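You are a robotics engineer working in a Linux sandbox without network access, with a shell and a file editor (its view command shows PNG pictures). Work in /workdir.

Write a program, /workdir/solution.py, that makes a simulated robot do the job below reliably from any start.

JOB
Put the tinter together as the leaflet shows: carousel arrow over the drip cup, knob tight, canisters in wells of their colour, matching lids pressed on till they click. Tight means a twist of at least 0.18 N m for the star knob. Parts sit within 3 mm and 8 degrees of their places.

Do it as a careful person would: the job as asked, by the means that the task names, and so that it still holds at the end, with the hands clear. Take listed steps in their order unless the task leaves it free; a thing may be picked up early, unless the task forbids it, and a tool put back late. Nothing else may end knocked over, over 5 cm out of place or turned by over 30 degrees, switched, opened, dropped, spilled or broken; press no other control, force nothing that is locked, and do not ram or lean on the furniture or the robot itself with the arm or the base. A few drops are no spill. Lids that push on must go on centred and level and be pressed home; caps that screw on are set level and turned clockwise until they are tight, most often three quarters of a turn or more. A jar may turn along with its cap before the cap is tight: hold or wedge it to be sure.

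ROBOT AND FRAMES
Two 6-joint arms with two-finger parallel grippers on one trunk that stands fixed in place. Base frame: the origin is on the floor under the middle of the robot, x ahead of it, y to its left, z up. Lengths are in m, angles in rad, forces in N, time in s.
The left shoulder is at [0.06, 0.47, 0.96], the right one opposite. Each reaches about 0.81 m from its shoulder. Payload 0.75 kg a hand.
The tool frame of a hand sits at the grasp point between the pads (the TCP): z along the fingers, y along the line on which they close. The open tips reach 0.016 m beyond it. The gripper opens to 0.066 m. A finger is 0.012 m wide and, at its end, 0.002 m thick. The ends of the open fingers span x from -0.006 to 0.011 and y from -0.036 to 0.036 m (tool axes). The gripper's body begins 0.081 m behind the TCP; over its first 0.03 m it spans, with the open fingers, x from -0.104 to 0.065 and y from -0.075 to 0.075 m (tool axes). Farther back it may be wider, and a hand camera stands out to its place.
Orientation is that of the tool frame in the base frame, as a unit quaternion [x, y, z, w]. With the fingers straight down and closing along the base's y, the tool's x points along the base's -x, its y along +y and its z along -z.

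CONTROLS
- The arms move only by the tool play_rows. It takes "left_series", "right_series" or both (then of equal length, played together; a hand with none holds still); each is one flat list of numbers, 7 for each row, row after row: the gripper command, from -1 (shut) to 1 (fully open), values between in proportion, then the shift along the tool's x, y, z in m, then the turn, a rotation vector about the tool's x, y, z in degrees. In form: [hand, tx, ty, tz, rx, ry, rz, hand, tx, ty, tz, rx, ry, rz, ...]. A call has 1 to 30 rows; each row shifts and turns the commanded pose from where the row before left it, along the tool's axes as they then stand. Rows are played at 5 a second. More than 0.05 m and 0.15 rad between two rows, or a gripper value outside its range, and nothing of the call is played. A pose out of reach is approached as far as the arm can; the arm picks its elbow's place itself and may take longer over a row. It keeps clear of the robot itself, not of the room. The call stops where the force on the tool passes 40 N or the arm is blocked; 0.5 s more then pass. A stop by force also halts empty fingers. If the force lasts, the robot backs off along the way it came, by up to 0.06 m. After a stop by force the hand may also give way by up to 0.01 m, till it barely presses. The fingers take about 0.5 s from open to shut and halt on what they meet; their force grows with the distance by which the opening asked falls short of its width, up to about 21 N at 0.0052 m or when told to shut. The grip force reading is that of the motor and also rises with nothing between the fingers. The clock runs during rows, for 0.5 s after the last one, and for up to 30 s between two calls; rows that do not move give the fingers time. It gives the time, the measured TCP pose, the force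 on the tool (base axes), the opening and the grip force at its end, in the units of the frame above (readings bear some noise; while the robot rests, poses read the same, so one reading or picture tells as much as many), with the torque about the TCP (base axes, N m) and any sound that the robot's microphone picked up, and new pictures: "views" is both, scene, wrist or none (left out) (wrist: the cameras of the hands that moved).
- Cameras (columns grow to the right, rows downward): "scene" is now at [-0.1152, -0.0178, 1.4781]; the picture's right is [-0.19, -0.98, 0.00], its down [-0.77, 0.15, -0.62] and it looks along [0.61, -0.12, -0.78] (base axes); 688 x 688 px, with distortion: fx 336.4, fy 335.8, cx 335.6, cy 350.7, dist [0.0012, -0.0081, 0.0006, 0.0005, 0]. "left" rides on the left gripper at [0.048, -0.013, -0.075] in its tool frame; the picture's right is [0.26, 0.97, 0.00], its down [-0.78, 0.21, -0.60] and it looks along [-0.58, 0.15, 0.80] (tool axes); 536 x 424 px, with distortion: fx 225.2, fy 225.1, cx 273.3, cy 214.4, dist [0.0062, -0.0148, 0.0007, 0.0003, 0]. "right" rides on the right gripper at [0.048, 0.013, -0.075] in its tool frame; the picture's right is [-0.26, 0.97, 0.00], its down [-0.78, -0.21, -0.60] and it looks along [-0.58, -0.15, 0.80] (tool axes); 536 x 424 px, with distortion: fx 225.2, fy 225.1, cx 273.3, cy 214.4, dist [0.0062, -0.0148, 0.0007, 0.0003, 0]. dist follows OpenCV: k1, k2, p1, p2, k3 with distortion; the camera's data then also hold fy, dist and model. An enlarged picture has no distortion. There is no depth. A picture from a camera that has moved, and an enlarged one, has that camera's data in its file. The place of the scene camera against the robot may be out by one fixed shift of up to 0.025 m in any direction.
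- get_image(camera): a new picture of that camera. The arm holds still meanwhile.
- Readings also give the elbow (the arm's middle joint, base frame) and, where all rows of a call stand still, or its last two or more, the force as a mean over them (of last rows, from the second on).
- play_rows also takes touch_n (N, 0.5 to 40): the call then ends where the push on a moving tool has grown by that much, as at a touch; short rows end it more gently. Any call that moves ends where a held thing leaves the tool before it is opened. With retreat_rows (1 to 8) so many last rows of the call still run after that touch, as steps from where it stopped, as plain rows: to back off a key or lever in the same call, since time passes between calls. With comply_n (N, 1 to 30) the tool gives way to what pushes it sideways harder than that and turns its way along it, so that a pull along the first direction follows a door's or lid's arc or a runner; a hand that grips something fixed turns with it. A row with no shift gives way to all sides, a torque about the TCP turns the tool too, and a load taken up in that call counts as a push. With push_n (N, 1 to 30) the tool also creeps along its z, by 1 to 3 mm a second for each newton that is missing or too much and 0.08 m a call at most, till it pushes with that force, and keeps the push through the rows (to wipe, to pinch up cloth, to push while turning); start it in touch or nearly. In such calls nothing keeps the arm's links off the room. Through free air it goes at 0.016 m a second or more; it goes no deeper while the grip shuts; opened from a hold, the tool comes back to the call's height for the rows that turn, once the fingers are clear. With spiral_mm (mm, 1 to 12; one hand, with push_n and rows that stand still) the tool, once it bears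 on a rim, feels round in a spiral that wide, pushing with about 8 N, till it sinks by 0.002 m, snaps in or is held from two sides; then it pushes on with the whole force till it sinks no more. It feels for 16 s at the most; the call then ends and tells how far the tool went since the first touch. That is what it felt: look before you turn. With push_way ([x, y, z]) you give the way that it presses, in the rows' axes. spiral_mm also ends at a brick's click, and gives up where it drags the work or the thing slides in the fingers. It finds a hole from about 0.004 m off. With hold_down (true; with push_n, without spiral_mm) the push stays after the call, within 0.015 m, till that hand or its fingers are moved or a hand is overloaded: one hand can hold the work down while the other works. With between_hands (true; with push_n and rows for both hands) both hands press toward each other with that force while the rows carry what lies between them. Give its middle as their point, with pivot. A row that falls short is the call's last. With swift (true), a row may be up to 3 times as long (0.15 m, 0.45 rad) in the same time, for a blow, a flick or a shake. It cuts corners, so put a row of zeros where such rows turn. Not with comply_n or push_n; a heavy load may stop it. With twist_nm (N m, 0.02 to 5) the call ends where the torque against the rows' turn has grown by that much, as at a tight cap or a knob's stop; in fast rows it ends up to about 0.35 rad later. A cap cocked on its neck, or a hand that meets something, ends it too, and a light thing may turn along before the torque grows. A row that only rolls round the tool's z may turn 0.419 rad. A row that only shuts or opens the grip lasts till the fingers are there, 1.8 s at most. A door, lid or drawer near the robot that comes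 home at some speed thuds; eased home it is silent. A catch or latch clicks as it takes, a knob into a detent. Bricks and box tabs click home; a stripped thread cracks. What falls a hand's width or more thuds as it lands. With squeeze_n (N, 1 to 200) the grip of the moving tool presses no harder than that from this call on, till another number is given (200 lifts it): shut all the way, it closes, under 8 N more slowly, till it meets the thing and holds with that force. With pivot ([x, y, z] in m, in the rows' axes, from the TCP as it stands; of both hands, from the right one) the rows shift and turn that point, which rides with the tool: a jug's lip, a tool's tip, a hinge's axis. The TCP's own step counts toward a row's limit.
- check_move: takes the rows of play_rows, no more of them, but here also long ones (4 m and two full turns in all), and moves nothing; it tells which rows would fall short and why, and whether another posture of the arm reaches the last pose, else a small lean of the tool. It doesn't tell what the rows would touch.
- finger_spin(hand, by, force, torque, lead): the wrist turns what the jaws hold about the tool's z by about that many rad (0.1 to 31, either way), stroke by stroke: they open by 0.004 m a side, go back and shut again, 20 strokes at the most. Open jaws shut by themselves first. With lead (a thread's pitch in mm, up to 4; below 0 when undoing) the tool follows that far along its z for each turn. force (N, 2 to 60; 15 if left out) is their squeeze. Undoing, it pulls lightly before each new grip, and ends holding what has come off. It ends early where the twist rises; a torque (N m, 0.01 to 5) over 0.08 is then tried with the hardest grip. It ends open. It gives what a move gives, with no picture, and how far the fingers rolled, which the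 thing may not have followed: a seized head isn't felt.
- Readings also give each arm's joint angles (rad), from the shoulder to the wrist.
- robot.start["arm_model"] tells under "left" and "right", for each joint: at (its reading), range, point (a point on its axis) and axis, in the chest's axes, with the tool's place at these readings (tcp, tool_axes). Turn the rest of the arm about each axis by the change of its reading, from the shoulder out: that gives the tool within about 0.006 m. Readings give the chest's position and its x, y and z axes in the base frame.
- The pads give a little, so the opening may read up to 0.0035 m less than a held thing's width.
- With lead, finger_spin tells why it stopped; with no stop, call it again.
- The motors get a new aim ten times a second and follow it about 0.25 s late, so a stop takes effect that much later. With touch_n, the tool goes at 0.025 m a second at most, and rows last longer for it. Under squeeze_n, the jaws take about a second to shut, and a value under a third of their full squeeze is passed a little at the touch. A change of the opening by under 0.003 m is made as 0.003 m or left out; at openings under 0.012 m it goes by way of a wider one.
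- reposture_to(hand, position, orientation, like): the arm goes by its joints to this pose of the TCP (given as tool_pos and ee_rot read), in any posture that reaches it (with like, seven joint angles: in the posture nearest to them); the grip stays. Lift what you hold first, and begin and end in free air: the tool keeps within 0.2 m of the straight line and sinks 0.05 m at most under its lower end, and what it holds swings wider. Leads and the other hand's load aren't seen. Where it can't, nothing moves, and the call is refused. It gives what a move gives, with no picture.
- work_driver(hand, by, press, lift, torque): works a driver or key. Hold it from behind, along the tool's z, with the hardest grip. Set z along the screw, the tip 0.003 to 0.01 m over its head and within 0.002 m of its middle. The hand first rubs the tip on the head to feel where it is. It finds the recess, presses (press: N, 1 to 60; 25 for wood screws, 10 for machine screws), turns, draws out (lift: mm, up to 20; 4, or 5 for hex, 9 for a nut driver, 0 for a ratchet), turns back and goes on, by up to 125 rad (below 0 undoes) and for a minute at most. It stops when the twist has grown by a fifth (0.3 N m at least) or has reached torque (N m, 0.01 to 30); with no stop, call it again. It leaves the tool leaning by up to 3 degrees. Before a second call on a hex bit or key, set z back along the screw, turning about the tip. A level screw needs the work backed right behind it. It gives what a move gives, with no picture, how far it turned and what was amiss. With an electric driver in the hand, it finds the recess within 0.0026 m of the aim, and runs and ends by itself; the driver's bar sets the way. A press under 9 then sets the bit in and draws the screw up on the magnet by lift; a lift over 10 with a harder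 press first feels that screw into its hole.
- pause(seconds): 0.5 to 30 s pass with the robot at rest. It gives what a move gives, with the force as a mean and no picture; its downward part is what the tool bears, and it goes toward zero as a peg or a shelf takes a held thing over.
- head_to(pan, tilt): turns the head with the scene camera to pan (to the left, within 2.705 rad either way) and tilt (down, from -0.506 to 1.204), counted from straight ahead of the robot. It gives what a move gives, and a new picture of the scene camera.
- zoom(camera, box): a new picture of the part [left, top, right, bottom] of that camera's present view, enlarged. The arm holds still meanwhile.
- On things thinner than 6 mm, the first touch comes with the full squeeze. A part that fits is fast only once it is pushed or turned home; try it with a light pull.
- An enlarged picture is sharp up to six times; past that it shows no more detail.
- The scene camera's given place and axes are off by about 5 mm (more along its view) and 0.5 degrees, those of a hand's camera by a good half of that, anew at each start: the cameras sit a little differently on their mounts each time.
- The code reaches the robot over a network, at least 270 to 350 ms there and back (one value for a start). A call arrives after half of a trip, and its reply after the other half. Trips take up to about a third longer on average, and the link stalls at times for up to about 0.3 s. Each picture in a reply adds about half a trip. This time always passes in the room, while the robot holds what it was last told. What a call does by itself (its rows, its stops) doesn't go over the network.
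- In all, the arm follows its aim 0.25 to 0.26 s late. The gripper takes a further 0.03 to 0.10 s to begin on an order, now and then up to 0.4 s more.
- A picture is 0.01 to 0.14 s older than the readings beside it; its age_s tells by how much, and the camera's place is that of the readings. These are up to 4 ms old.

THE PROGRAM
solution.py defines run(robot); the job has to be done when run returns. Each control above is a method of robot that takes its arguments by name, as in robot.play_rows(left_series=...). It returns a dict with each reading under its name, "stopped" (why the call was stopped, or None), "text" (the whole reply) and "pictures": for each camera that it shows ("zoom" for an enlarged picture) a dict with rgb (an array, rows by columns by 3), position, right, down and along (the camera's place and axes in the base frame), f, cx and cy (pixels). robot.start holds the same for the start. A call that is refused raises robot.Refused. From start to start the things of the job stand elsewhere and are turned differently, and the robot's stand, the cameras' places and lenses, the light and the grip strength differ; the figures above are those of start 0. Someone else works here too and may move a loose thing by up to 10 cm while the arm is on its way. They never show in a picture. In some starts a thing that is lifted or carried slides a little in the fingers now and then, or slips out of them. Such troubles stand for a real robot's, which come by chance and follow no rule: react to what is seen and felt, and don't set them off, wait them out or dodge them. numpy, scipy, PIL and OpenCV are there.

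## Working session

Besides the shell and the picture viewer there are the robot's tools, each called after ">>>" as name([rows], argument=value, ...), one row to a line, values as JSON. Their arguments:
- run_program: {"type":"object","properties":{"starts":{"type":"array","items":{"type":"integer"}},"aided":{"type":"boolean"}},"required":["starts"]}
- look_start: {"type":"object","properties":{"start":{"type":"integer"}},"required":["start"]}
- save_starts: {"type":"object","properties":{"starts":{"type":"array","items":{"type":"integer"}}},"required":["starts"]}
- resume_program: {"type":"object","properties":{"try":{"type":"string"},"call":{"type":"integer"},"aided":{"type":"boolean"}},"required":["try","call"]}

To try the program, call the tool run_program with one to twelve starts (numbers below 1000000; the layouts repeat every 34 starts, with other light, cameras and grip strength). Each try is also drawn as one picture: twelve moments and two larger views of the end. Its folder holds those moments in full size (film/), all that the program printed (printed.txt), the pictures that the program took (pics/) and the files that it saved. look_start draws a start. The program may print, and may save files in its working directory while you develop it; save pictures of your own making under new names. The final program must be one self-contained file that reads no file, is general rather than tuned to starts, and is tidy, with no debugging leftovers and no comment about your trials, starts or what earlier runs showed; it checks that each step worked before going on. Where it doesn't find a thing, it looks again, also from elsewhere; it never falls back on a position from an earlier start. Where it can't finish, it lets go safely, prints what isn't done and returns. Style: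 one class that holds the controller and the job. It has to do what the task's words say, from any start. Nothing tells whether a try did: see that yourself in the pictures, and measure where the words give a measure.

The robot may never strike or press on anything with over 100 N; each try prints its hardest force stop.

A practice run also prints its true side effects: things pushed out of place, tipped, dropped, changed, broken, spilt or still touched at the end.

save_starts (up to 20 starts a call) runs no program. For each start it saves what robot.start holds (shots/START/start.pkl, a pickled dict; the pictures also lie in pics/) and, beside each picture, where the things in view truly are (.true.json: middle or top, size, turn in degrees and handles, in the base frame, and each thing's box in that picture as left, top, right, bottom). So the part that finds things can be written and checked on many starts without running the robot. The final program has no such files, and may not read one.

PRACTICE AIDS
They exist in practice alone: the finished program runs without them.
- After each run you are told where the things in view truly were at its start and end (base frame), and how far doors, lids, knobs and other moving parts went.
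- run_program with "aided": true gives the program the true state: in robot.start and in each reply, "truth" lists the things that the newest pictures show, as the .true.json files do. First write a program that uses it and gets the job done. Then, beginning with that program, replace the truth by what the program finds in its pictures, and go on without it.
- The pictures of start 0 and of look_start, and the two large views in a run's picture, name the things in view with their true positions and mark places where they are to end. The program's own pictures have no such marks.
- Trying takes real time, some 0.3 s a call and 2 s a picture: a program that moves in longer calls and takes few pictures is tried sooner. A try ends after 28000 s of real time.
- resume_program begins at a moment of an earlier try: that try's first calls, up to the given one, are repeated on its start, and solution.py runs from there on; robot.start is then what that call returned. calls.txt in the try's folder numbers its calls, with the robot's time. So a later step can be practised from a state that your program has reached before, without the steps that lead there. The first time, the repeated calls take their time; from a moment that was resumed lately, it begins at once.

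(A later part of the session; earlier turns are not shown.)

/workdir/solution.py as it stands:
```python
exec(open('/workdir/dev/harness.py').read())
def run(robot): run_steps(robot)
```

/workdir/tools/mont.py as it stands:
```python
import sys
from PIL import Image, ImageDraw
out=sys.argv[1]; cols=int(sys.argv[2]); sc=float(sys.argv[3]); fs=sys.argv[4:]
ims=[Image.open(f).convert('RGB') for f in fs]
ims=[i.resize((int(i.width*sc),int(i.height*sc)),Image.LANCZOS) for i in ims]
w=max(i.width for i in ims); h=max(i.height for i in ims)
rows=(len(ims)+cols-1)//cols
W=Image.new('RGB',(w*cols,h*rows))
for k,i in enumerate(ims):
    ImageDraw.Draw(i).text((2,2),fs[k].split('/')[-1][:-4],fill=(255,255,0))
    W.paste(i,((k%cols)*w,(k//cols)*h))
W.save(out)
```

```bash
cd /workdir; cp final.py solution.py; grep -v "survey\|travel" runs/035_start211/trace.txt | sed -n '/carousel.*lean/,$p' | cut -c1-190 | head -120
```

```text
39 t67 carousel right lean/heading [40.0 60.0] 60.00 cost 2.18 1.40 final
50 t87     look [-2.0 5.7 3.8 14.7 -11.7 1.6] [('spacer', 20, 0.4)]
52 t89     look [-0.1 0.2 0.1 -0.4 -0.6 -0.2] 
54 t93   width 35.6 miss [1.2 0.3 3.1 5.5 -5.6 -0.2] 479 0.80
55 t93     look [0.0 0.0 0.0 0.0 0.0 0.0] held 483 0.78 [-0.4 -0.3 0.0 -1.4 6.0 2.1] 
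57 t96     look [-0.1 0.0 -0.1 -0.2 0.1 0.5] held 481 0.77 [0.1 0.1 0.0 3.7 -2.3 0.6] 
58 t99 STOP stopped (right hand): the arm was blocked; the commanded pose is now the measured one
58 t99 MISHAP the right arm was held up: stopped (right hand): the arm was blocked; the commanded pose is now the measured one
59 t100 MISHAP in withdrawing the right arm was held up: None
66 t107   seek carousel (np.float64(0.33), [0.492, 0.095, 0.74], np.float64(1.0)) (np.float64(0.33), [0.492, 0.095, 0.74], np.float64(1.0)) (np.float64(0.33), [0.492, 0.095, 0.74], np.float6
66 t107 == checkpoint 1
66 t107 carousel right lean/heading [40.0 60.0] 60.00 cost 1.74 1.40 final
71 t120     look [-0.0 -0.2 0.3 -0.1 0.1 1.1] 
73 t123     look [-0.0 0.2 -0.1 0.1 -0.2 -0.1] 
75 t126   width 35.6 miss [1.5 0.7 1.6 3.3 -3.7 -4.4] 470 0.83
76 t126     look [0.0 0.0 0.0 0.0 0.0 0.0] held 475 0.78 [-0.4 -0.4 0.2 -2.4 6.6 0.1] 
78 t129     look [0.1 -0.1 -0.1 -0.3 0.1 -0.3] held 473 0.74 [0.0 0.0 0.1 0.7 -1.8 0.3] 
79 t132 MISHAP the right arm was held up: None
82 t136     look [0.0 0.0 0.0 0.0 0.0 0.0] held 474 0.76 [-0.0 0.0 -0.1 0.5 1.5 0.4] 
84 t138     look [0.0 0.0 0.0 0.0 0.0 0.0] held 474 0.77 [0.0 0.0 0.0 0.1 0.1 0.0] 
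86 t140     look [0.0 0.0 0.0 0.0 0.0 0.0] held 472 0.79 [-0.1 -0.0 0.0 -1.0 3.1 1.1] 
86 t140   seen [-1.0 0.2 0.1 -1.0 1.9 5.4]
90 t145     look [-0.0 -0.4 0.1 -0.3 -0.3 -2.5] 
90 t145   left [-0.1 0.0 0.0 -0.8 0.0 1.1] 394 0.83
98 t154 == checkpoint 1
98 t154 carousel right lean/heading [40.0 60.0] 60.00 cost 1.74 1.40 final
103 t165     look [0.2 0.1 0.0 0.4 0.9 0.0] 
105 t167     look [-0.0 0.2 0.0 -0.0 -0.3 -0.0] 
107 t171   width 35.6 miss [0.3 -0.7 -0.6 -1.4 -0.1 -2.2] 462 0.83
108 t171     look [0.0 0.0 0.0 0.0 0.0 0.0] held 485 0.76 [-0.3 -0.3 0.3 -4.0 7.2 1.8] 
110 t174     look [0.0 0.0 0.0 0.0 0.0 0.0] held 487 0.73 [0.0 0.0 -0.0 1.3 -0.7 0.4] 
114 t180     look [-0.4 -0.6 -0.3 -0.7 2.1 0.7] held 487 0.78 [-0.0 -0.0 -0.0 -0.7 0.5 0.0] [('spacer', 20, 0.35)]
116 t182     look [0.2 -0.1 -0.0 0.1 -0.3 1.1] held 487 0.80 [-0.0 -0.0 0.0 -0.0 -0.3 0.0] 
116 t182   above 55.00 [0.3 0.9 62.6] [0.0 0.0 0.0]
118 t185     look [-1.8 1.6 0.2 -1.4 -0.2 -2.3] held 487 0.78 [0.0 -0.0 -0.0 0.1 0.1 0.0] 
118 t185   PECK carousel 55.00 0 [-1.9 2.0 48.7]
120 t188     look [0.2 0.1 0.1 -0.1 -0.1 0.2] held 486 0.75 [0.0 -0.0 0.0 0.1 -0.6 -0.1] 
120 t188   above 36.00 [-3.2 2.2 40.2] [0.0 0.0 0.0]
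122 t191     look [2.8 -0.8 0.6 1.1 -0.8 -0.7] held 481 0.75 [-0.4 -0.7 0.0 -28.3 16.5 -4.6] 
122 t191   PECK carousel 36.00 0 [2.4 1.9 35.9]
124 t193     look [-1.3 0.7 -0.4 -3.7 0.1 2.7] held 487 0.72 [-0.1 -0.2 -0.0 -9.0 4.7 -1.1] 
124 t193   above 36.00 [-3.9 1.2 40.3] [-1.6 -1.3 0.0]
126 t196     look [0.7 -2.1 5.0 -7.1 5.3 -2.3] held 480 0.76 [-0.0 -0.0 0.0 -0.2 0.3 0.3] 
126 t196   PECK carousel 36.00 1 [-1.2 -2.3 35.6]
128 t198     look [0.0 -0.2 2.1 -3.6 -1.2 0.0] held 485 0.75 [0.0 -0.0 0.0 -0.1 -0.4 -0.1] 
128 t198   above 36.00 [-1.3 -1.4 42.1] [-1.1 -0.4 0.0]
130 t201     look [0.5 0.1 -0.0 -0.2 3.0 -0.4] held 508 0.72 [-1.8 -3.1 0.3 -126.0 73.4 -19.2] [('spacer', 23, 0.3)]
130 t201   PECK carousel 36.00 2 [0.7 -0.9 41.6]
132 t204     look [0.2 0.1 0.6 2.8 5.3 -5.2] held 492 0.72 [-0.8 -1.4 0.2 -54.4 28.9 -10.4] [('spacer', 30, 0.23)]
132 t204   above 36.00 [-1.7 -1.5 42.2] [-1.3 -0.1 0.0]
134 t207     look [0.2 -1.0 -0.1 1.6 3.8 -2.0] held 466 0.70 [-1.7 -3.2 0.0 -136.1 68.1 -29.9] [('spacer', 30, 0.23)]
134 t207   PECK carousel 36.00 3 [-1.3 -4.5 32.3]
136 t209     look [-0.5 -0.8 -3.4 7.7 -1.5 -4.2] held 445 0.67 [-2.3 -4.8 1.3 -48.4 27.0 -124.7] [('spacer', 30, 0.23)]
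136 t209   above 6.60 [-1.3 -4.8 12.2] [0.0 0.0 0.0]
138 t212     look [-0.3 -0.7 -0.1 3.6 -4.2 -0.2] held 433 0.67 [-0.8 -2.0 0.1 -37.8 13.5 -71.3] [('spacer', 26, 0.31)]
138 t212   PECK carousel 6.60 0 [-0.4 -4.3 12.0]
140 t214     look [0.4 -1.5 0.1 1.3 1.6 -1.1] held 431 0.67 [-0.0 -0.3 0.0 -7.4 -1.4 -2.0] [('base', 21, 0.38), ('spacer', 24, 0.29)]
140 t214   above 6.60 [-0.5 -5.5 8.3] [0.2 2.8 0.0]
142 t218     look [-0.4 -2.3 1.2 -0.0 -3.2 0.2] held 427 0.66 [-0.2 -0.7 -0.3 -11.1 1.0 -7.3] [('spacer', 24, 0.29)]
142 t218   PECK carousel 6.60 1 [-0.4 -8.1 4.9]
144 t220     look [-0.4 -1.6 1.9 -2.0 -2.9 0.7] held 429 0.65 [-0.2 -0.5 -0.0 6.1 -1.3 -17.3] [('spacer', 24, 0.38)]
144 t220   above 6.60 [-0.3 -10.0 6.2] [0.4 6.1 0.0]
146 t224     look [0.8 0.1 0.3 -0.1 3.5 -0.7] held 405 0.62 [-2.0 -7.8 -0.2 -20.6 4.5 -25.7] [('spacer', 24, 0.38)]
146 t224   PECK carousel 6.60 2 [0.3 -10.0 6.8]
148 t227     look [0.4 -0.4 1.2 -2.1 1.7 -0.3] held 399 0.66 [-1.1 -4.8 -0.1 -3.3 -1.7 -18.8] [('spacer', 24, 0.29)]
148 t227   above 6.60 [0.6 -10.7 7.9] [0.3 8.9 0.0]
149 t230 STOP stopped in row 8 (right hand): the force on the tool passed its limit at 41 N (the readings are from after the stop); the commanded pose is now the measured one
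150 t230     look [0.3 0.0 0.1 0.0 -0.0 0.1] held 398 0.67 [-0.0 -0.1 -0.1 -2.5 1.3 -0.2] [('spacer', 24, 0.38)]
150 t230   PECK carousel 6.60 3 [0.7 -10.9 8.2]
151 t232 STOP stopped in row 4 (right hand): the force on the tool passed its limit at 41 N (the readings are from after the stop); the commanded pose is now the measured one
152 t232     look [0.1 -0.1 0.0 -0.2 0.0 0.1] held 398 0.67 [0.0 0.0 0.0 0.3 -0.3 1.1] [('spacer', 24, 0.29)]
152 t232   above 6.60 [0.8 -11.0 8.2] [0.2 11.3 0.0]
153 t236 STOP stopped in row 8 (right hand): the force on the tool passed its limit at 46 N (the readings are from after the stop); the commanded pose is now the measured one
154 t236     look [0.1 -0.1 0.1 -0.2 -0.1 -0.0] held 397 0.67 [-0.1 -0.1 -0.1 -2.3 1.3 -0.3] [('spacer', 24, 0.38)]
154 t236   PECK carousel 6.60 4 [0.9 -11.1 8.2]
155 t238 STOP stopped in row 5 (right hand): the force on the tool passed its limit at 40 N (the readings are from after the stop); the commanded pose is now the measured one
156 t238     look [0.0 0.3 0.3 -0.2 -0.4 0.3] held 388 0.70 [-0.5 -2.9 -0.1 -6.3 1.1 -20.3] [('spacer', 24, 0.38)]
156 t238   above 6.60 [1.1 -10.8 8.4] [0.0 13.4 0.0]
157 t242 STOP stopped in row 7 (right hand): the force on the tool passed its limit at 44 N (the readings are from after the stop); the commanded pose is now the measured one
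158 t242     look [0.1 -0.3 -0.2 0.2 0.1 -0.0] held 388 0.69 [0.0 -0.0 -0.1 0.7 0.0 0.0] [('spacer', 24, 0.38)]
158 t242   PECK carousel 6.60 5 [1.1 -10.8 8.5]
159 t244 STOP stopped in row 5 (right hand): the force on the tool passed its limit at 54 N (the readings are from after the stop); the commanded pose is now the measured one
160 t244     look [-0.0 0.1 0.1 -0.2 -0.2 0.1] held 388 0.68 [0.0 -0.0 0.0 -0.1 -0.1 0.2] [('spacer', 24, 0.33)]
160 t244   above 6.60 [1.2 -10.8 8.4] [-0.2 15.0 0.0]
161 t247 STOP stopped in row 7 (right hand): the force on the tool passed its limit at 41 N (the readings are from after the stop); the commanded pose is now the measured one
162 t247     look [-0.0 -0.0 0.1 -0.1 -0.3 0.1] held 388 0.70 [0.0 0.0 0.0 -0.3 -0.0 0.0] [('spacer', 24, 0.38)]
162 t247   PECK carousel 6.60 6 [1.2 -10.8 8.5]
163 t250 STOP stopped in row 5 (right hand): the force on the tool passed its limit at 50 N (the readings are from after the stop); the commanded pose is now the measured one
164 t250     look [0.0 0.1 0.1 0.2 -0.2 0.0] held 388 0.70 [-0.0 0.0 0.0 -0.0 -0.1 -0.3] [('spacer', 24, 0.38)]
164 t250   above 6.60 [1.3 -10.9 8.5] [-0.3 16.5 0.0]
165 t253 STOP stopped in row 8 (right hand): the force on the tool passed its limit at 40 N (the readings are from after the stop); the commanded pose is now the measured one
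166 t253     look [0.1 -0.0 0.0 -0.0 -0.0 0.1] held 388 0.70 [0.0 -0.0 -0.0 0.4 0.1 0.0] [('spacer', 24, 0.38)]
166 t253   PECK carousel 6.60 7 [1.4 -11.0 8.6]
167 t255 STOP stopped in row 5 (right hand): the force on the tool passed its limit at 50 N (the readings are from after the stop); the commanded pose is now the measured one
168 t255     look [0.0 0.0 -0.0 0.0 -0.2 0.1] held 387 0.68 [-0.0 0.0 0.0 -0.4 -0.2 0.0] [('spacer', 24, 0.38)]
168 t255   above 6.60 [1.4 -11.1 8.8] [-0.5 17.8 0.0]
169 t258 STOP stopped in row 8 (right hand): the force on the tool passed its limit at 40 N (the readings are from after the stop); the commanded pose is now the measured one
170 t258     look [-0.0 -0.0 0.0 0.2 -0.1 0.1] held 388 0.70 [0.0 -0.0 -0.0 0.8 0.0 -0.1] [('spacer', 24, 0.38)]
170 t258   PECK carousel 6.60 8 [1.5 -11.0 8.7]
171 t261 STOP stopped in row 5 (right hand): the force on the tool passed its limit at 52 N (the readings are from after the stop); the commanded pose is now the measured one
172 t261     look [-0.0 -0.0 0.0 -0.1 -0.0 -0.1] held 388 0.69 [0.0 -0.0 0.0 -0.2 -0.0 -0.1] [('spacer', 24, 0.38)]
172 t261   above 6.60 [1.5 -11.1 8.8] [-0.7 18.9 0.0]
173 t264 STOP stopped in row 7 (right hand): the force on the tool passed its limit at 46 N (the readings are from after the stop); the commanded pose is now the measured one
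174 t264     look [0.1 -0.0 0.0 0.1 0.0 -0.0] held 387 0.70 [-0.0 -0.0 -0.0 0.3 -0.2 -0.1] [('spacer', 24, 0.38)]
174 t264   PECK carousel 6.60 9 [1.5 -11.2 8.8]
175 t266 STOP stopped in row 4 (right hand): the force on the tool passed its limit at 52 N (the readings are from after the stop); the commanded pose is now the measured one
176 t266     look [-0.0 0.0 -0.0 0.0 -0.0 0.0] held 388 0.69 [0.0 0.0 0.0 -0.3 0.1 0.0] [('spacer', 24, 0.29)]
176 t266   above 6.60 [1.5 -11.1 8.7] [-0.8 20.0 0.0]
177 t269 STOP stopped in row 8 (right hand): the force on the tool passed its limit at 43 N (the readings are from after the stop); the commanded pose is now the measured one
178 t269     look [-0.0 -0.0 0.0 -0.0 -0.1 0.1] held 388 0.70 [0.0 0.0 0.0 -0.2 0.1 -0.0] [('spacer', 24, 0.33)]
178 t269   PECK carousel 6.60 10 [1.5 -11.1 8.8]
179 t272 STOP stopped in row 5 (right hand): the force on the tool passed its limit at 48 N (the readings are from after the stop); the commanded pose is now the measured one
180 t272     look [-0.0 -0.1 0.0 -0.0 0.0 -0.1] held 388 0.70 [-0.0 -0.0 -0.0 0.4 -0.1 0.0] [('spacer', 24, 0.38)]
180 t272   above 6.60 [1.5 -11.1 8.7] [-0.9 21.0 0.0]
181 t275 STOP stopped in row 7 (right hand): the force on the tool passed its limit at 43 N (the readings are from after the stop); the commanded pose is now the measured one
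182 t275     look [0.2 -0.0 0.0 0.1 -0.2 -0.0] held 388 0.70 [-0.0 -0.0 -0.0 0.1 0.0 -0.2] [('spacer', 24, 0.33)]
182 t275   PECK carousel 6.60 11 [1.5 -11.1 8.8]
183 t278 STOP stopped in row 5 (right hand): the force on the tool passed its limit at 47 N (the readings are from after the stop); the commanded pose is now the measured one
184 t278     look [-0.0 0.1 0.1 -0.1 -0.3 0.2] held 388 0.70 [0.0 0.0 0.0 -0.1 -0.0 0.2] [('spacer', 24, 0.33)]
184 t278   above 6.60 [1.6 -11.1 8.7] [-1.0 21.8 0.0]
```

```bash
cd /workdir && grep -v "survey\|travel\|  look\|above\|PECK" runs/035_start210/trace.txt | sed -n '/checkpoint 8/,$p' | cut -c1-200 | head -130
```

```text
272 t381 == checkpoint 8
272 t381 == checkpoint 8
272 t381 stirrer right lean/heading [60.0 90.0] 30.00 cost 2.50 3.80 final
282 t396   width 8.9 miss [1.3 -1.2 1.8 -1.1 -6.5 -5.4] 39 0.85
285 t399 DROPPING stirrer
287 t402 MISHAP the stirrer slipped out of the fingers
293 t407   seek stirrer (np.float64(0.27), [0.656, -0.461, 0.759], np.float64(-0.1)) (np.float64(0.16), [0.653, -0.461, 0.759], np.float64(0.0)) (np.float64(0.11), [0.631, -0.464, 0.759], np.float64(0
293 t407 == checkpoint 8
293 t407 stirrer right lean/heading [40.0 50.0] 300.00 cost 1.34 1.46 final
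300 t421   width 8.5 miss [0.3 1.3 -2.2 3.9 1.5 1.1] 26 1.00
303 t424 DROPPING stirrer
305 t427 MISHAP the stirrer slipped out of the fingers
311 t432   seek stirrer (np.float64(0.14), [0.582, -0.298, 0.76], np.float64(0.1))
311 t432 == checkpoint 8
311 t432 stirrer right lean/heading [40.0 350.0] 60.00 cost 1.41 1.55 final
320 t449   width 8.9 miss [0.8 -0.4 -1.4 0.6 -0.3 0.9] 29 1.00
333 t466   seen [-0.8 -1.6 -0.6 -2.6 4.7 1.5]
337 t471   left [0.0 -0.3 -0.2 9.3 -0.7 0.0] 9 0.44
337 t471 == checkpoint 9
337 t471 stirrer right lean/heading [30.0 280.0] 210.00 cost 1.36 1.24 final
349 t490   width 8.9 miss [0.8 -0.6 0.6 6.2 -3.4 -6.9] 23 1.00
352 t493 DROPPING stirrer
354 t497 MISHAP the stirrer slipped out of the fingers
360 t502   seek stirrer (np.float64(0.14), [0.587, -0.168, 0.759], np.float64(-0.1)) (np.float64(0.14), [0.588, -0.167, 0.76], np.float64(-0.2))
360 t502 == checkpoint 9
360 t502 stirrer right lean/heading [-140.0 30.0] 40.00 cost 5.57 4.88 [0.0 1.0 -0.1 320.0 -14.0 759.8]
368 t530   width 8.7 miss [1.9 0.4 1.0 6.5 -4.7 1.4] 60 0.80
   REFUSED reposture_to {'hand': 'right', 'position': [0.604, -0.092, 1.065], 'like': [0.591, 0.446, 0.0, 1.407, -1.6, -0.053, 1.313], 'orientation': [-0.355, 0.717, 0.112, 0.59]}
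373 t536 refused [1.3 5.8 13.4 -5.2 5.4 3.2] [5.9 4.8 14.1 -16.0 -0.5 13.0]
   REFUSED reposture_to {'hand': 'right', 'position': [0.3, 0.054, 0.997], 'like': [1.051, 0.349, 0.0, 1.487, -2.69, -0.641, 2.314], 'orientation': [0.669, -0.646, -0.219, -0.295]}
375 t539 refused [5.9 4.8 14.2 -13.8 -0.5 10.9] [10.4 3.8 14.9 -26.9 -6.4 23.1]
382 t549   seen [0.2 -1.6 1.6 -4.0 -0.5 -7.1]
386 t554   left [0.0 0.0 0.0 0.0 0.0 0.0] 62 0.00
386 t554 == checkpoint 9
386 t554 stirrer left lean/heading [50.0 210.0] 250.00 cost 4.40 1.92 final
394 t569 MISHAP the stirrer is not where it was
401 t577   seek stirrer (np.float64(0.19), [0.289, -0.012, 0.76], np.float64(-0.1)) (np.float64(0.16), [0.29, -0.011, 0.759], np.float64(0.0)) (np.float64(0.15), [0.289, -0.013, 0.76], np.float64(0.1)
401 t577 == checkpoint 9
401 t577 stirrer right lean/heading [40.0 140.0] 290.00 cost 3.34 1.51 final
409 t594   width 8.5 miss [3.1 1.2 0.5 5.1 -2.0 -2.0] 32 0.59
422 t613   seen [-0.5 0.8 0.6 4.2 1.0 3.5]
426 t618   left [0.0 0.1 0.1 -2.8 0.8 0.0] 9 0.11
426 t618 == checkpoint 10
426 t618 stirrer right lean/heading [50.0 240.0] 120.00 cost 5.73 1.70 [0.0 0.0 1.0 300.0 -120.0 740.0]
437 t642   width 8.5 miss [-1.5 2.1 0.6 4.7 0.5 4.6] 34 0.88
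   REFUSED reposture_to {'hand': 'right', 'position': [0.401, -0.165, 0.858], 'like': [0.621, 0.293, 0.0, 2.002, 0.6, 0.456, 0.445], 'orientation': [0.151, 0.954, 0.249, 0.069]}
442 t648 refused [5.9 3.9 21.0 2.5 -2.0 -3.1] [6.2 3.2 20.2 5.9 4.6 4.4]
450 t660   seen [-0.3 0.7 3.7 11.7 2.9 -0.6]
452 t662   seen [0.5 1.9 3.9 17.7 -2.6 3.4]
456 t666   left [-0.5 0.4 0.3 -1.0 -3.2 -0.0] 26 0.88
456 t666 == checkpoint 10
456 t666 stirrer left lean/heading [40.0 30.0] 260.00 cost 1.36 1.71 final
466 t682   width 8.9 miss [0.0 -0.6 -1.1 3.4 -0.6 -0.5] 31 1.00
479 t699   seen [-0.8 0.4 -1.5 4.2 5.3 4.3]
483 t704   left [0.4 -0.4 0.4 9.9 10.1 0.0] 13 0.23
483 t704 == checkpoint 11
483 t704 stirrer left lean/heading [50.0 130.0] 100.00 cost 4.01 2.04 final
495 t724   width 8.9 miss [1.7 -1.4 0.9 -4.1 -6.8 -1.9] 42 0.79
499 t730 STOP stopped (left hand): the held thing left the tool; the commanded pose is now the measured one
499 t730 MISHAP the stirrer slipped out of the fingers
507 t738   seek stirrer (np.float64(0.28), [0.305, 0.038, 0.76], np.float64(-0.2)) (np.float64(0.27), [0.305, 0.038, 0.759], np.float64(-0.1)) (np.float64(0.26), [0.305, 0.039, 0.76], np.float64(-0.2)
507 t738 == checkpoint 11
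507 t738 stirrer left lean/heading [50.0 130.0] 100.00 cost 5.87 2.05 final
516 t757   width 8.5 miss [0.6 0.1 0.7 -1.4 -1.5 1.3] 39 0.72
   REFUSED reposture_to {'hand': 'left', 'position': [0.481, -0.054, 1.109], 'like': [0.977, 0.633, 0.0, 0.731, -0.362, 0.907, -2.744], 'orientation': [0.843, -0.294, 0.431, 0.128]}
521 t763 refused [5.4 1.5 18.1 8.8 12.2 -17.4] [9.7 6.4 7.5 -3.6 9.2 -27.4]
530 t780   seen [-1.0 -0.5 -0.1 -1.2 4.3 -3.2]
534 t786   left [0.1 -0.3 0.4 8.7 3.4 0.0] 14 0.36
534 t786 == checkpoint 12
534 t786 == checkpoint 12
534 t786 green lid right lean/heading [30.0 100.0] 130.00 cost 1.67 1.58 [0.0 0.0 1.0 300.0 -80.0 740.0]
545 t809   width 45.4 miss [2.0 1.4 0.8 1.8 -2.3 4.4] 79 0.71
556 t821   seen [2.0 -1.2 1.5 3.7 0.9 -3.5]
560 t825   left [0.4 0.1 2.2 -0.5 2.7 -0.0] 59 0.61
560 t825 == checkpoint 12
560 t825 green lid left lean/heading [40.0 220.0] 250.00 cost 2.09 2.75 final
571 t843   width 45.6 miss [0.7 -1.4 2.5 -10.1 -2.4 0.6] 82 0.65
575 t848 STOP stopped (left hand): the held thing left the tool; the commanded pose is now the measured one
575 t848 MISHAP the green lid slipped out of the fingers
582 t855   seek green lid (np.float64(0.32), [0.306, -0.062, 0.74], np.float64(1.0)) (np.float64(0.25), [0.309, -0.062, 0.756], np.float64(-1.0)) (np.float64(0.25), [0.309, -0.062, 0.756], np.float64(
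582 t855 == checkpoint 12
582 t855 red lid right lean/heading [40.0 10.0] 240.00 cost 1.92 2.49 final
591 t871   width 45.6 miss [1.1 -1.3 0.9 6.1 -0.3 -7.3] 77 0.73
616 t905   seen [-0.6 -0.2 0.8 4.3 -2.4 0.5]
620 t910   left [-0.3 -0.1 1.3 1.5 -0.7 -0.0] 41 0.95
620 t910 == checkpoint 12
627 t922   pressed 25 snap [0.3 -0.5 2.1 0.1 -3.4 -0.5]
628 t924 == checkpoint 13
628 t924 blue lid right lean/heading [40.0 120.0] 120.00 cost 1.51 2.59 final
639 t940   width 46.5 miss [1.3 1.0 -0.0 3.2 2.9 4.2] 75 0.91
657 t963   seen [0.8 -0.7 0.7 7.1 -5.1 5.3]
661 t969   left [1.3 -0.5 1.6 3.6 7.0 0.0] 48 1.00
661 t969 == checkpoint 13
668 t981   pressed 25 snap [-0.3 -0.6 3.1 -1.8 2.1 4.7]
669 t982 == checkpoint 14
669 t982 yellow lid right lean/heading [30.0 340.0] 150.00 cost 1.36 2.05 final
679 t998   width 45.7 miss [-0.4 -1.2 0.6 1.1 0.4 -5.6] 78 0.78
720 t1054   seen [-0.2 -0.4 1.4 4.7 -7.6 2.9]
724 t1059   left [0.6 0.3 2.0 0.4 2.0 0.0] 51 1.00
724 t1059 == checkpoint 14
731 t1072   pressed 25  [1.1 1.2 3.6 3.1 -4.1 1.8]
732 t1076   pressed 34 snap [1.1 0.0 2.4 1.6 -4.3 -0.9]
733 t1077 == checkpoint 15
733 t1077 green lid left lean/heading [40.0 270.0] 250.00 cost 2.08 3.52 final
745 t1098   width 45.6 miss [1.4 -0.2 2.8 -6.2 -6.1 6.1] 81 0.64
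762 t1121   seen [-0.6 -1.0 -1.5 1.6 8.3 -0.5]
766 t1126   left [-0.5 -0.8 -0.8 3.6 -2.7 -0.0] 51 0.98
766 t1126 == checkpoint 15
773 t1138   pressed 25  [1.1 0.9 5.3 -7.1 -4.5 2.6]
774 t1142   pressed 34  [2.2 0.5 5.4 -9.0 -10.0 4.5]
775 t1145   pressed 44  [2.0 0.6 5.2 -8.5 -13.6 2.9]
776 t1149   pressed 56  [0.8 1.0 5.3 -1.4 -9.6 -1.4]
777 t1151 STOP stopped in row 8 (left hand): the force on the tool passed its limit at 44 N (the readings are from after the stop); the commanded pose is now the measured one
777 t1151   pressed 70  [1.1 1.0 4.6 -2.8 -18.8 -0.8]
778 t1153 STOP stopped in row 6 (left hand): the force on the tool passed its limit at 46 N (the readings are from after the stop); the commanded pose is now the measured one
778 t1153   pressed 85  [2.2 1.2 4.8 -2.9 -17.8 1.7]
779 t1155 MISHAP the green lid does not click
786 t1161 == checkpoint 15
786 t1161 green lid left lean/heading [50.0 250.0] 230.00 cost 3.29 3.35 final
794 t1176   width 46.5 miss [0.5 -0.9 -1.6 -5.6 -1.2 -3.8] 50 0.62
809 t1197   seen [-0.1 0.5 -0.8 5.7 4.4 -8.3]
813 t1203   left [-0.5 0.4 -0.8 -0.5 -2.8 -0.0] 43 0.84
813 t1203 == checkpoint 15
820 t1215   pressed 25  [-1.4 -0.2 5.7 -5.3 -2.5 -2.5]
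821 t1218   pressed 34  [-1.7 0.1 5.7 -2.8 0.2 -3.7]
822 t1222   pressed 44  [0.8 -0.4 5.7 -3.8 -4.9 -4.7]
823 t1225   pressed 56  [2.6 0.2 6.1 0.6 -4.1 -0.6]
824 t1227 STOP stopped in row 7 (left hand): the force on the tool passed its limit at 44 N (the readings are from after the stop); the commanded pose is now the measured one
824 t1227   pressed 70  [3.1 0.5 5.6 -3.8 -5.0 1.4]
825 t1229 STOP stopped in row 6 (left hand): the force on the tool passed its limit at 48 N (the readings are from after the stop); the commanded pose is now the measured one
```

```bash
cd /workdir/runs/035_start210 && ls look_7[3-8]* look_57* | tr '\n' ' '; python /workdir/tools/mont.py /tmp/m.png 3 0.6 look_572.jpg look_574.jpg look_742.jpg look_744.jpg look_748.jpg look_762.jpg look_766.jpg look_769.jpg look_771.jpg
```

```text
look_57.jpg look_572.jpg look_574.jpg look_74.jpg look_741.jpg look_743.jpg look_746.jpg look_748.jpg look_752.jpg look_754.jpg look_756.jpg look_758.jpg look_760.jpg look_762.jpg look_766.jpg look_769.jpg look_771.jpg look_78.jpg Traceback (most recent call last):
  File "/workdir/tools/mont.py", line 4, in <module>
    ims=[Image.open(f).convert('RGB') for f in fs]
         ~~~~~~~~~~^^^
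    fp = builtins.open(filename, "rb")
FileNotFoundError: [Errno 2] No such file or directory: 'look_742.jpg'
```

View /tmp/m.png

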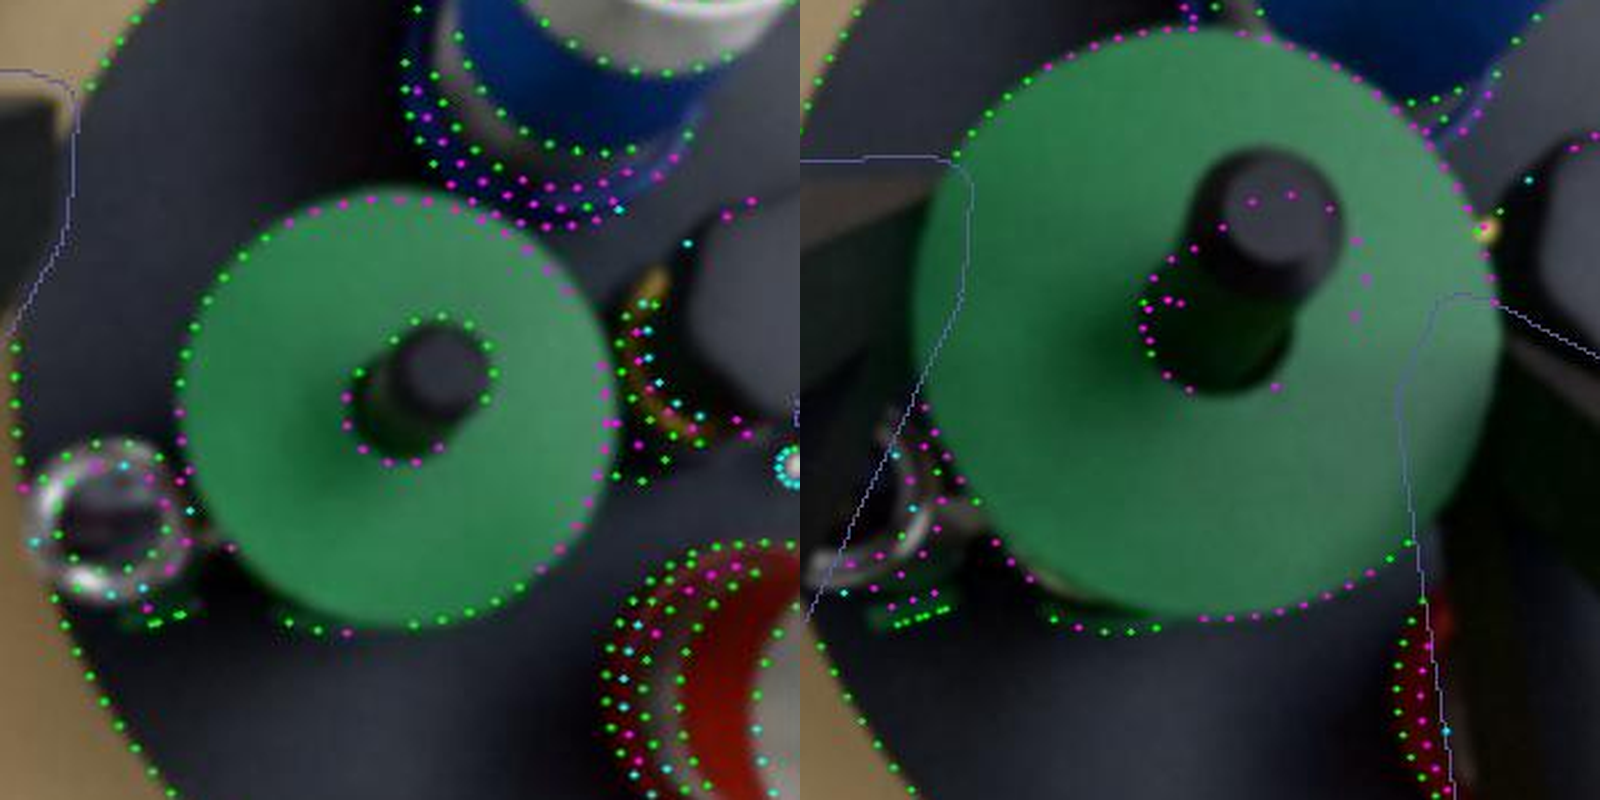

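```bash
cd /workdir/runs/035_start210 && python /workdir/tools/mont.py /tmp/m.png 3 0.6 look_572.jpg look_574.jpg look_741.jpg look_743.jpg look_748.jpg look_762.jpg look_766.jpg look_769.jpg look_771.jpg
```

```text
(no output)
```

View /tmp/m.png

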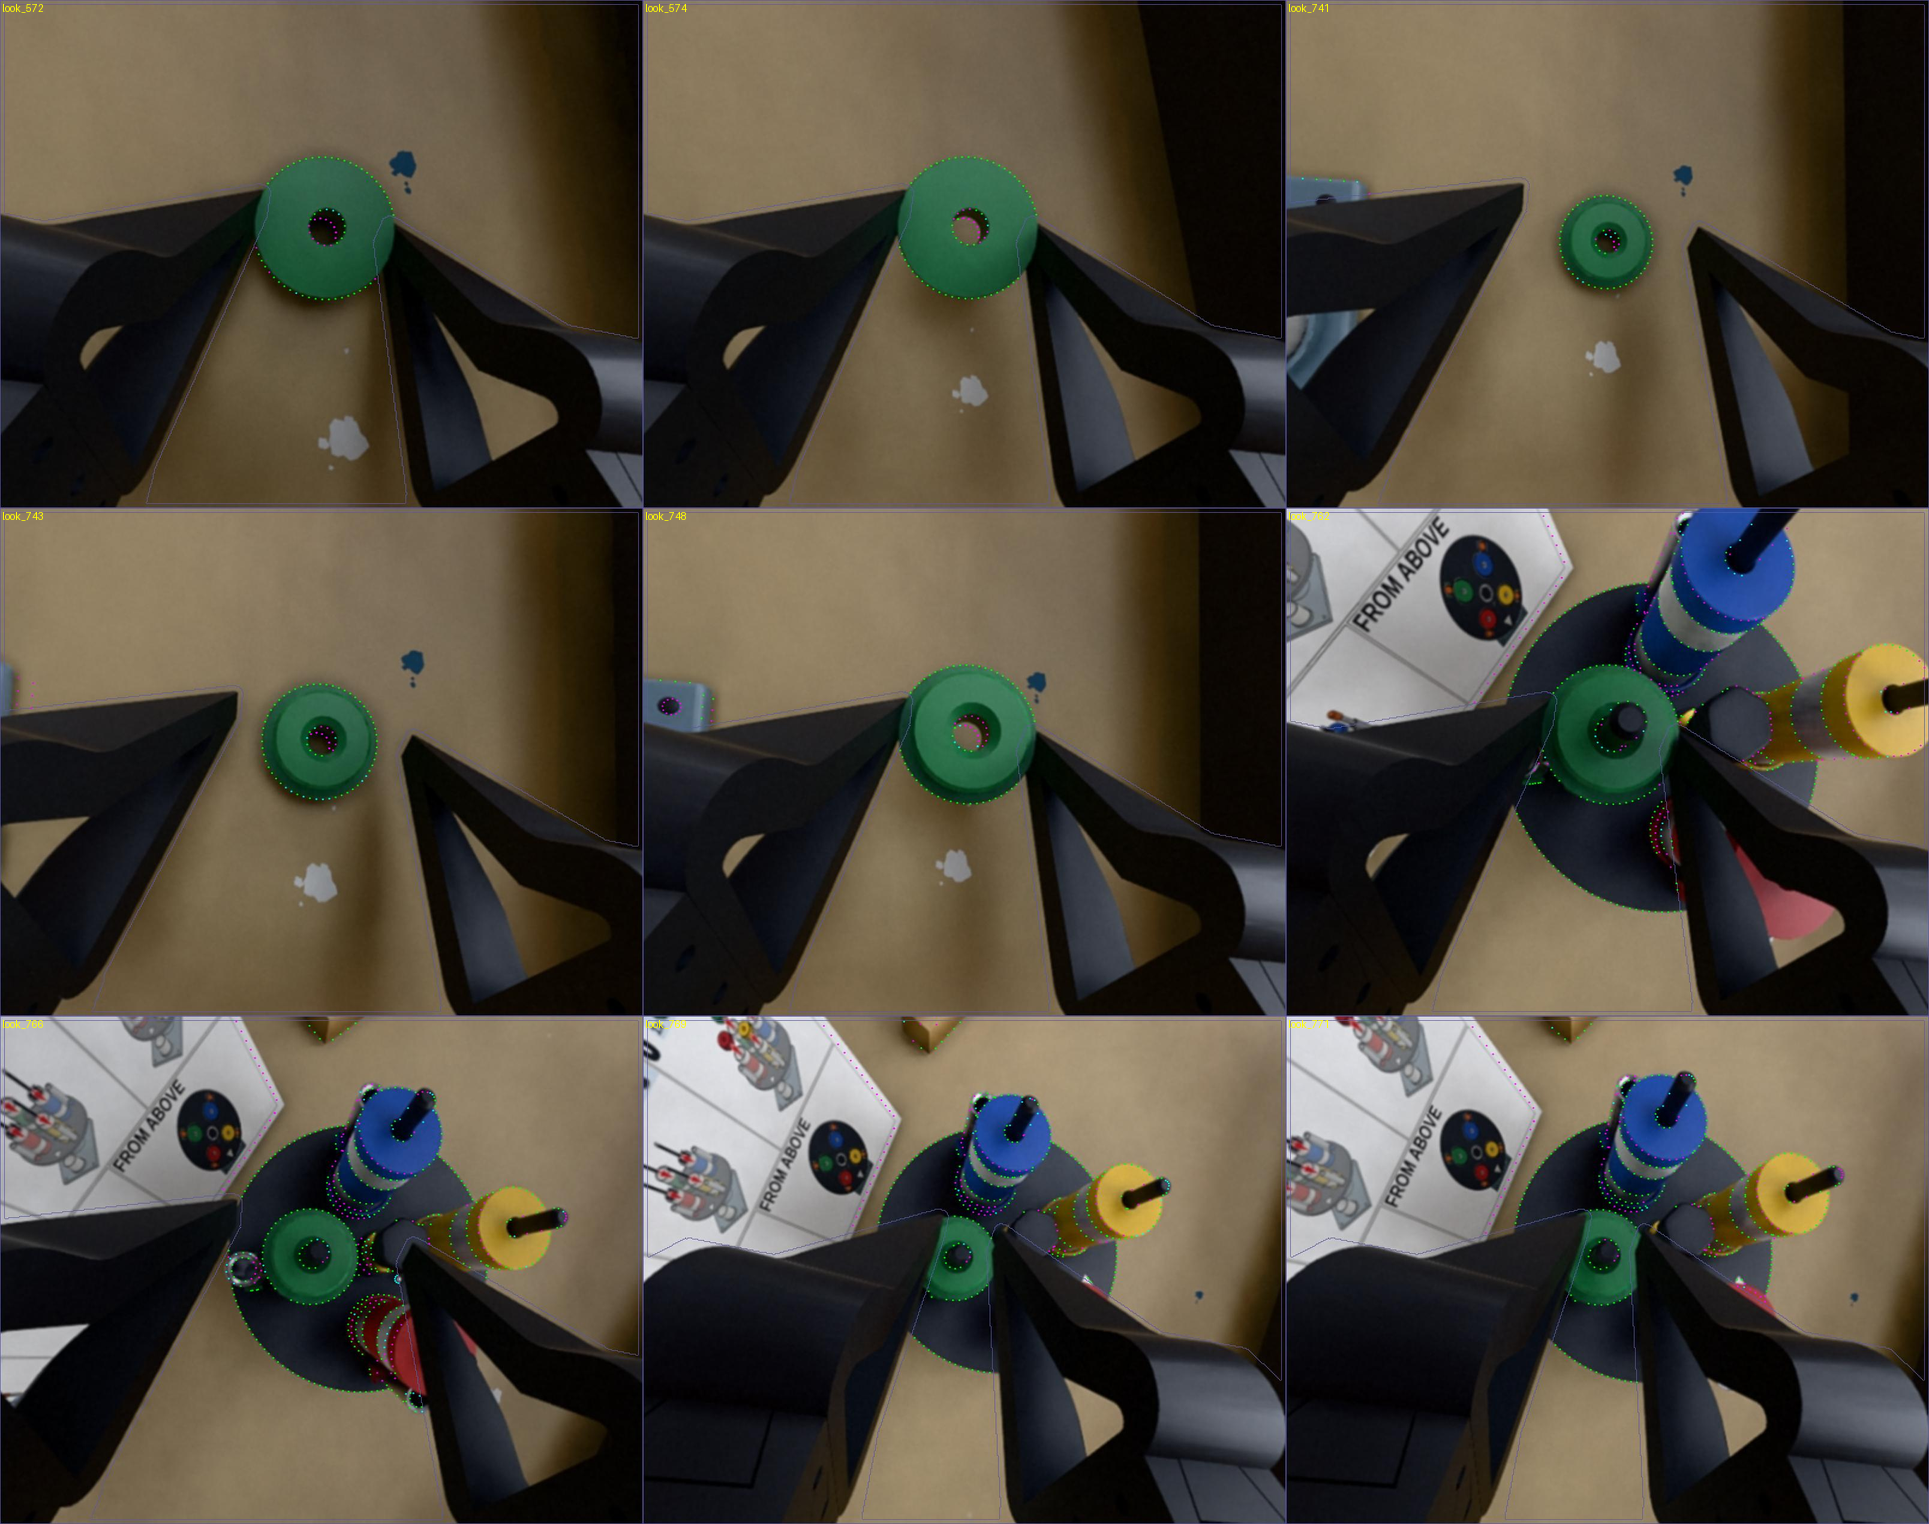

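```bash
cd /workdir/runs/035_start211 && python /workdir/tools/mont.py /tmp/m.png 3 0.6 look_57.jpg look_78.jpg look_110.jpg look_116.jpg look_120.jpg look_122.jpg look_130.jpg look_136.jpg look_150.jpg; cat /workdir/dev/show.py; python /workdir/dev/show.py 035_start211 56 60 | cut -c1-420;  python /workdir/dev/show.py 035_start211 77 82 | cut -c1-420; grep travel trace.txt | sed -n 1,20p | tr '\n' ';'
```

```text
import pickle,sys,numpy as np
log,tr=pickle.load(open('/workdir/runs/%s/log.pkl'%sys.argv[1],'rb'))
a,b=int(sys.argv[2]),int(sys.argv[3])
for n,k,args,r in log:
    if a<=n<=b:
        h=args.get('hand') or args.get('camera') or ('left' if 'left_series' in args else 'right')
        if k in('get_image','zoom') or h=='scene': continue
        print(n,k,h,'t%.1f'%r['time_s'],r[h+'_tool_pos'],'w',r[h+'_gripper_width'],'g',r[h+'_grasp_force'],'F',r[h+'_contact_force'],'T',r[h+'_wrist_torque'],'q',r[h+'_joint angles'] if '-q' in sys.argv else '',r['stopped'] or '',[ (x,y) for x,y in r.items() if 'sound' in x or 'hear' in x] or '')
        if '-t' in sys.argv: print(r['text'])
56 play_rows right t95.5 [0.4861, 0.0804, 0.8177] w 0.0356 g 29.3 F [0.9, 1.1, -6.3] T [-0.02, 0.0, -0.03] q   
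58 reposture_to right t99.1 [0.4818, 0.0773, 0.8662] w 0.0356 g 29.1 F [1.3, 1.5, -1.4] T [-0.09, 0.06, 0.04] q  stopped (right hand): the arm was blocked; the commanded pose is now the measured one 
59 reposture_to right t100.3 [0.4807, 0.0756, 0.9059] w 0.0356 g 28.9 F [9.1, 9.9, -8.2] T [0.05, -0.04, 0.04] q   
60 play_rows right t101.6 [0.4824, 0.0779, 0.9532] w 0.0515 g 0.1 F [0.5, -0.1, -2.1] T [-0.01, -0.01, 0.05] q   [('heard', 'thud')]
77 play_rows right t129.0 [0.482, 0.072, 0.818] w 0.0356 g 29.2 F [3.2, 3.2, -4.6] T [0.0, -0.02, -0.03] q   
79 reposture_to right t132.3 [0.4791, 0.0704, 0.8947] w 0.0356 g 29.1 F [11.3, 12.9, -10.1] T [0.01, -0.03, 0.0] q   
80 reposture_to right t133.6 [0.4778, 0.0705, 0.9707] w 0.0356 g 28.6 F [-1.7, -1.4, -5.1] T [0.02, -0.03, 0.03] q   
81 reposture_to right t135.5 [0.48, 0.0718, 0.7914] w 0.0356 g 29.3 F [1.1, 1.5, -2.7] T [-0.06, 0.08, 0.0] q   
0 t0   travel 0.05 0 0;2 t4   travel 0.05 0 0;10 t6   travel 0.05 0 0;22 t44   travel 0.05 0.04 0.08;39 t67   travel 0.05 0 0.04;44 t79   travel 0.05 0.04 0.04;57 t96   travel 0.05 0.13 0.04;61 t103   travel 0.05 0 0;66 t107   travel 0.05 0 0.08;78 t129   travel 0.05 0.13 0.04;80 t134   travel 0.05 0 0;92 t149   travel 0.05 0 0.04;98 t154   travel 0.05 0 0.08;110 t174   travel 0.05 0.13 0.04;201 t326   travel 0.05 0 0;205 t328   travel 0.05 0 0;210 t343   travel 0.05 0 0;214 t346   travel 0.05 0 0;219 t360   travel 0.05 0 0;223 t362   travel 0.05 0 0;
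```

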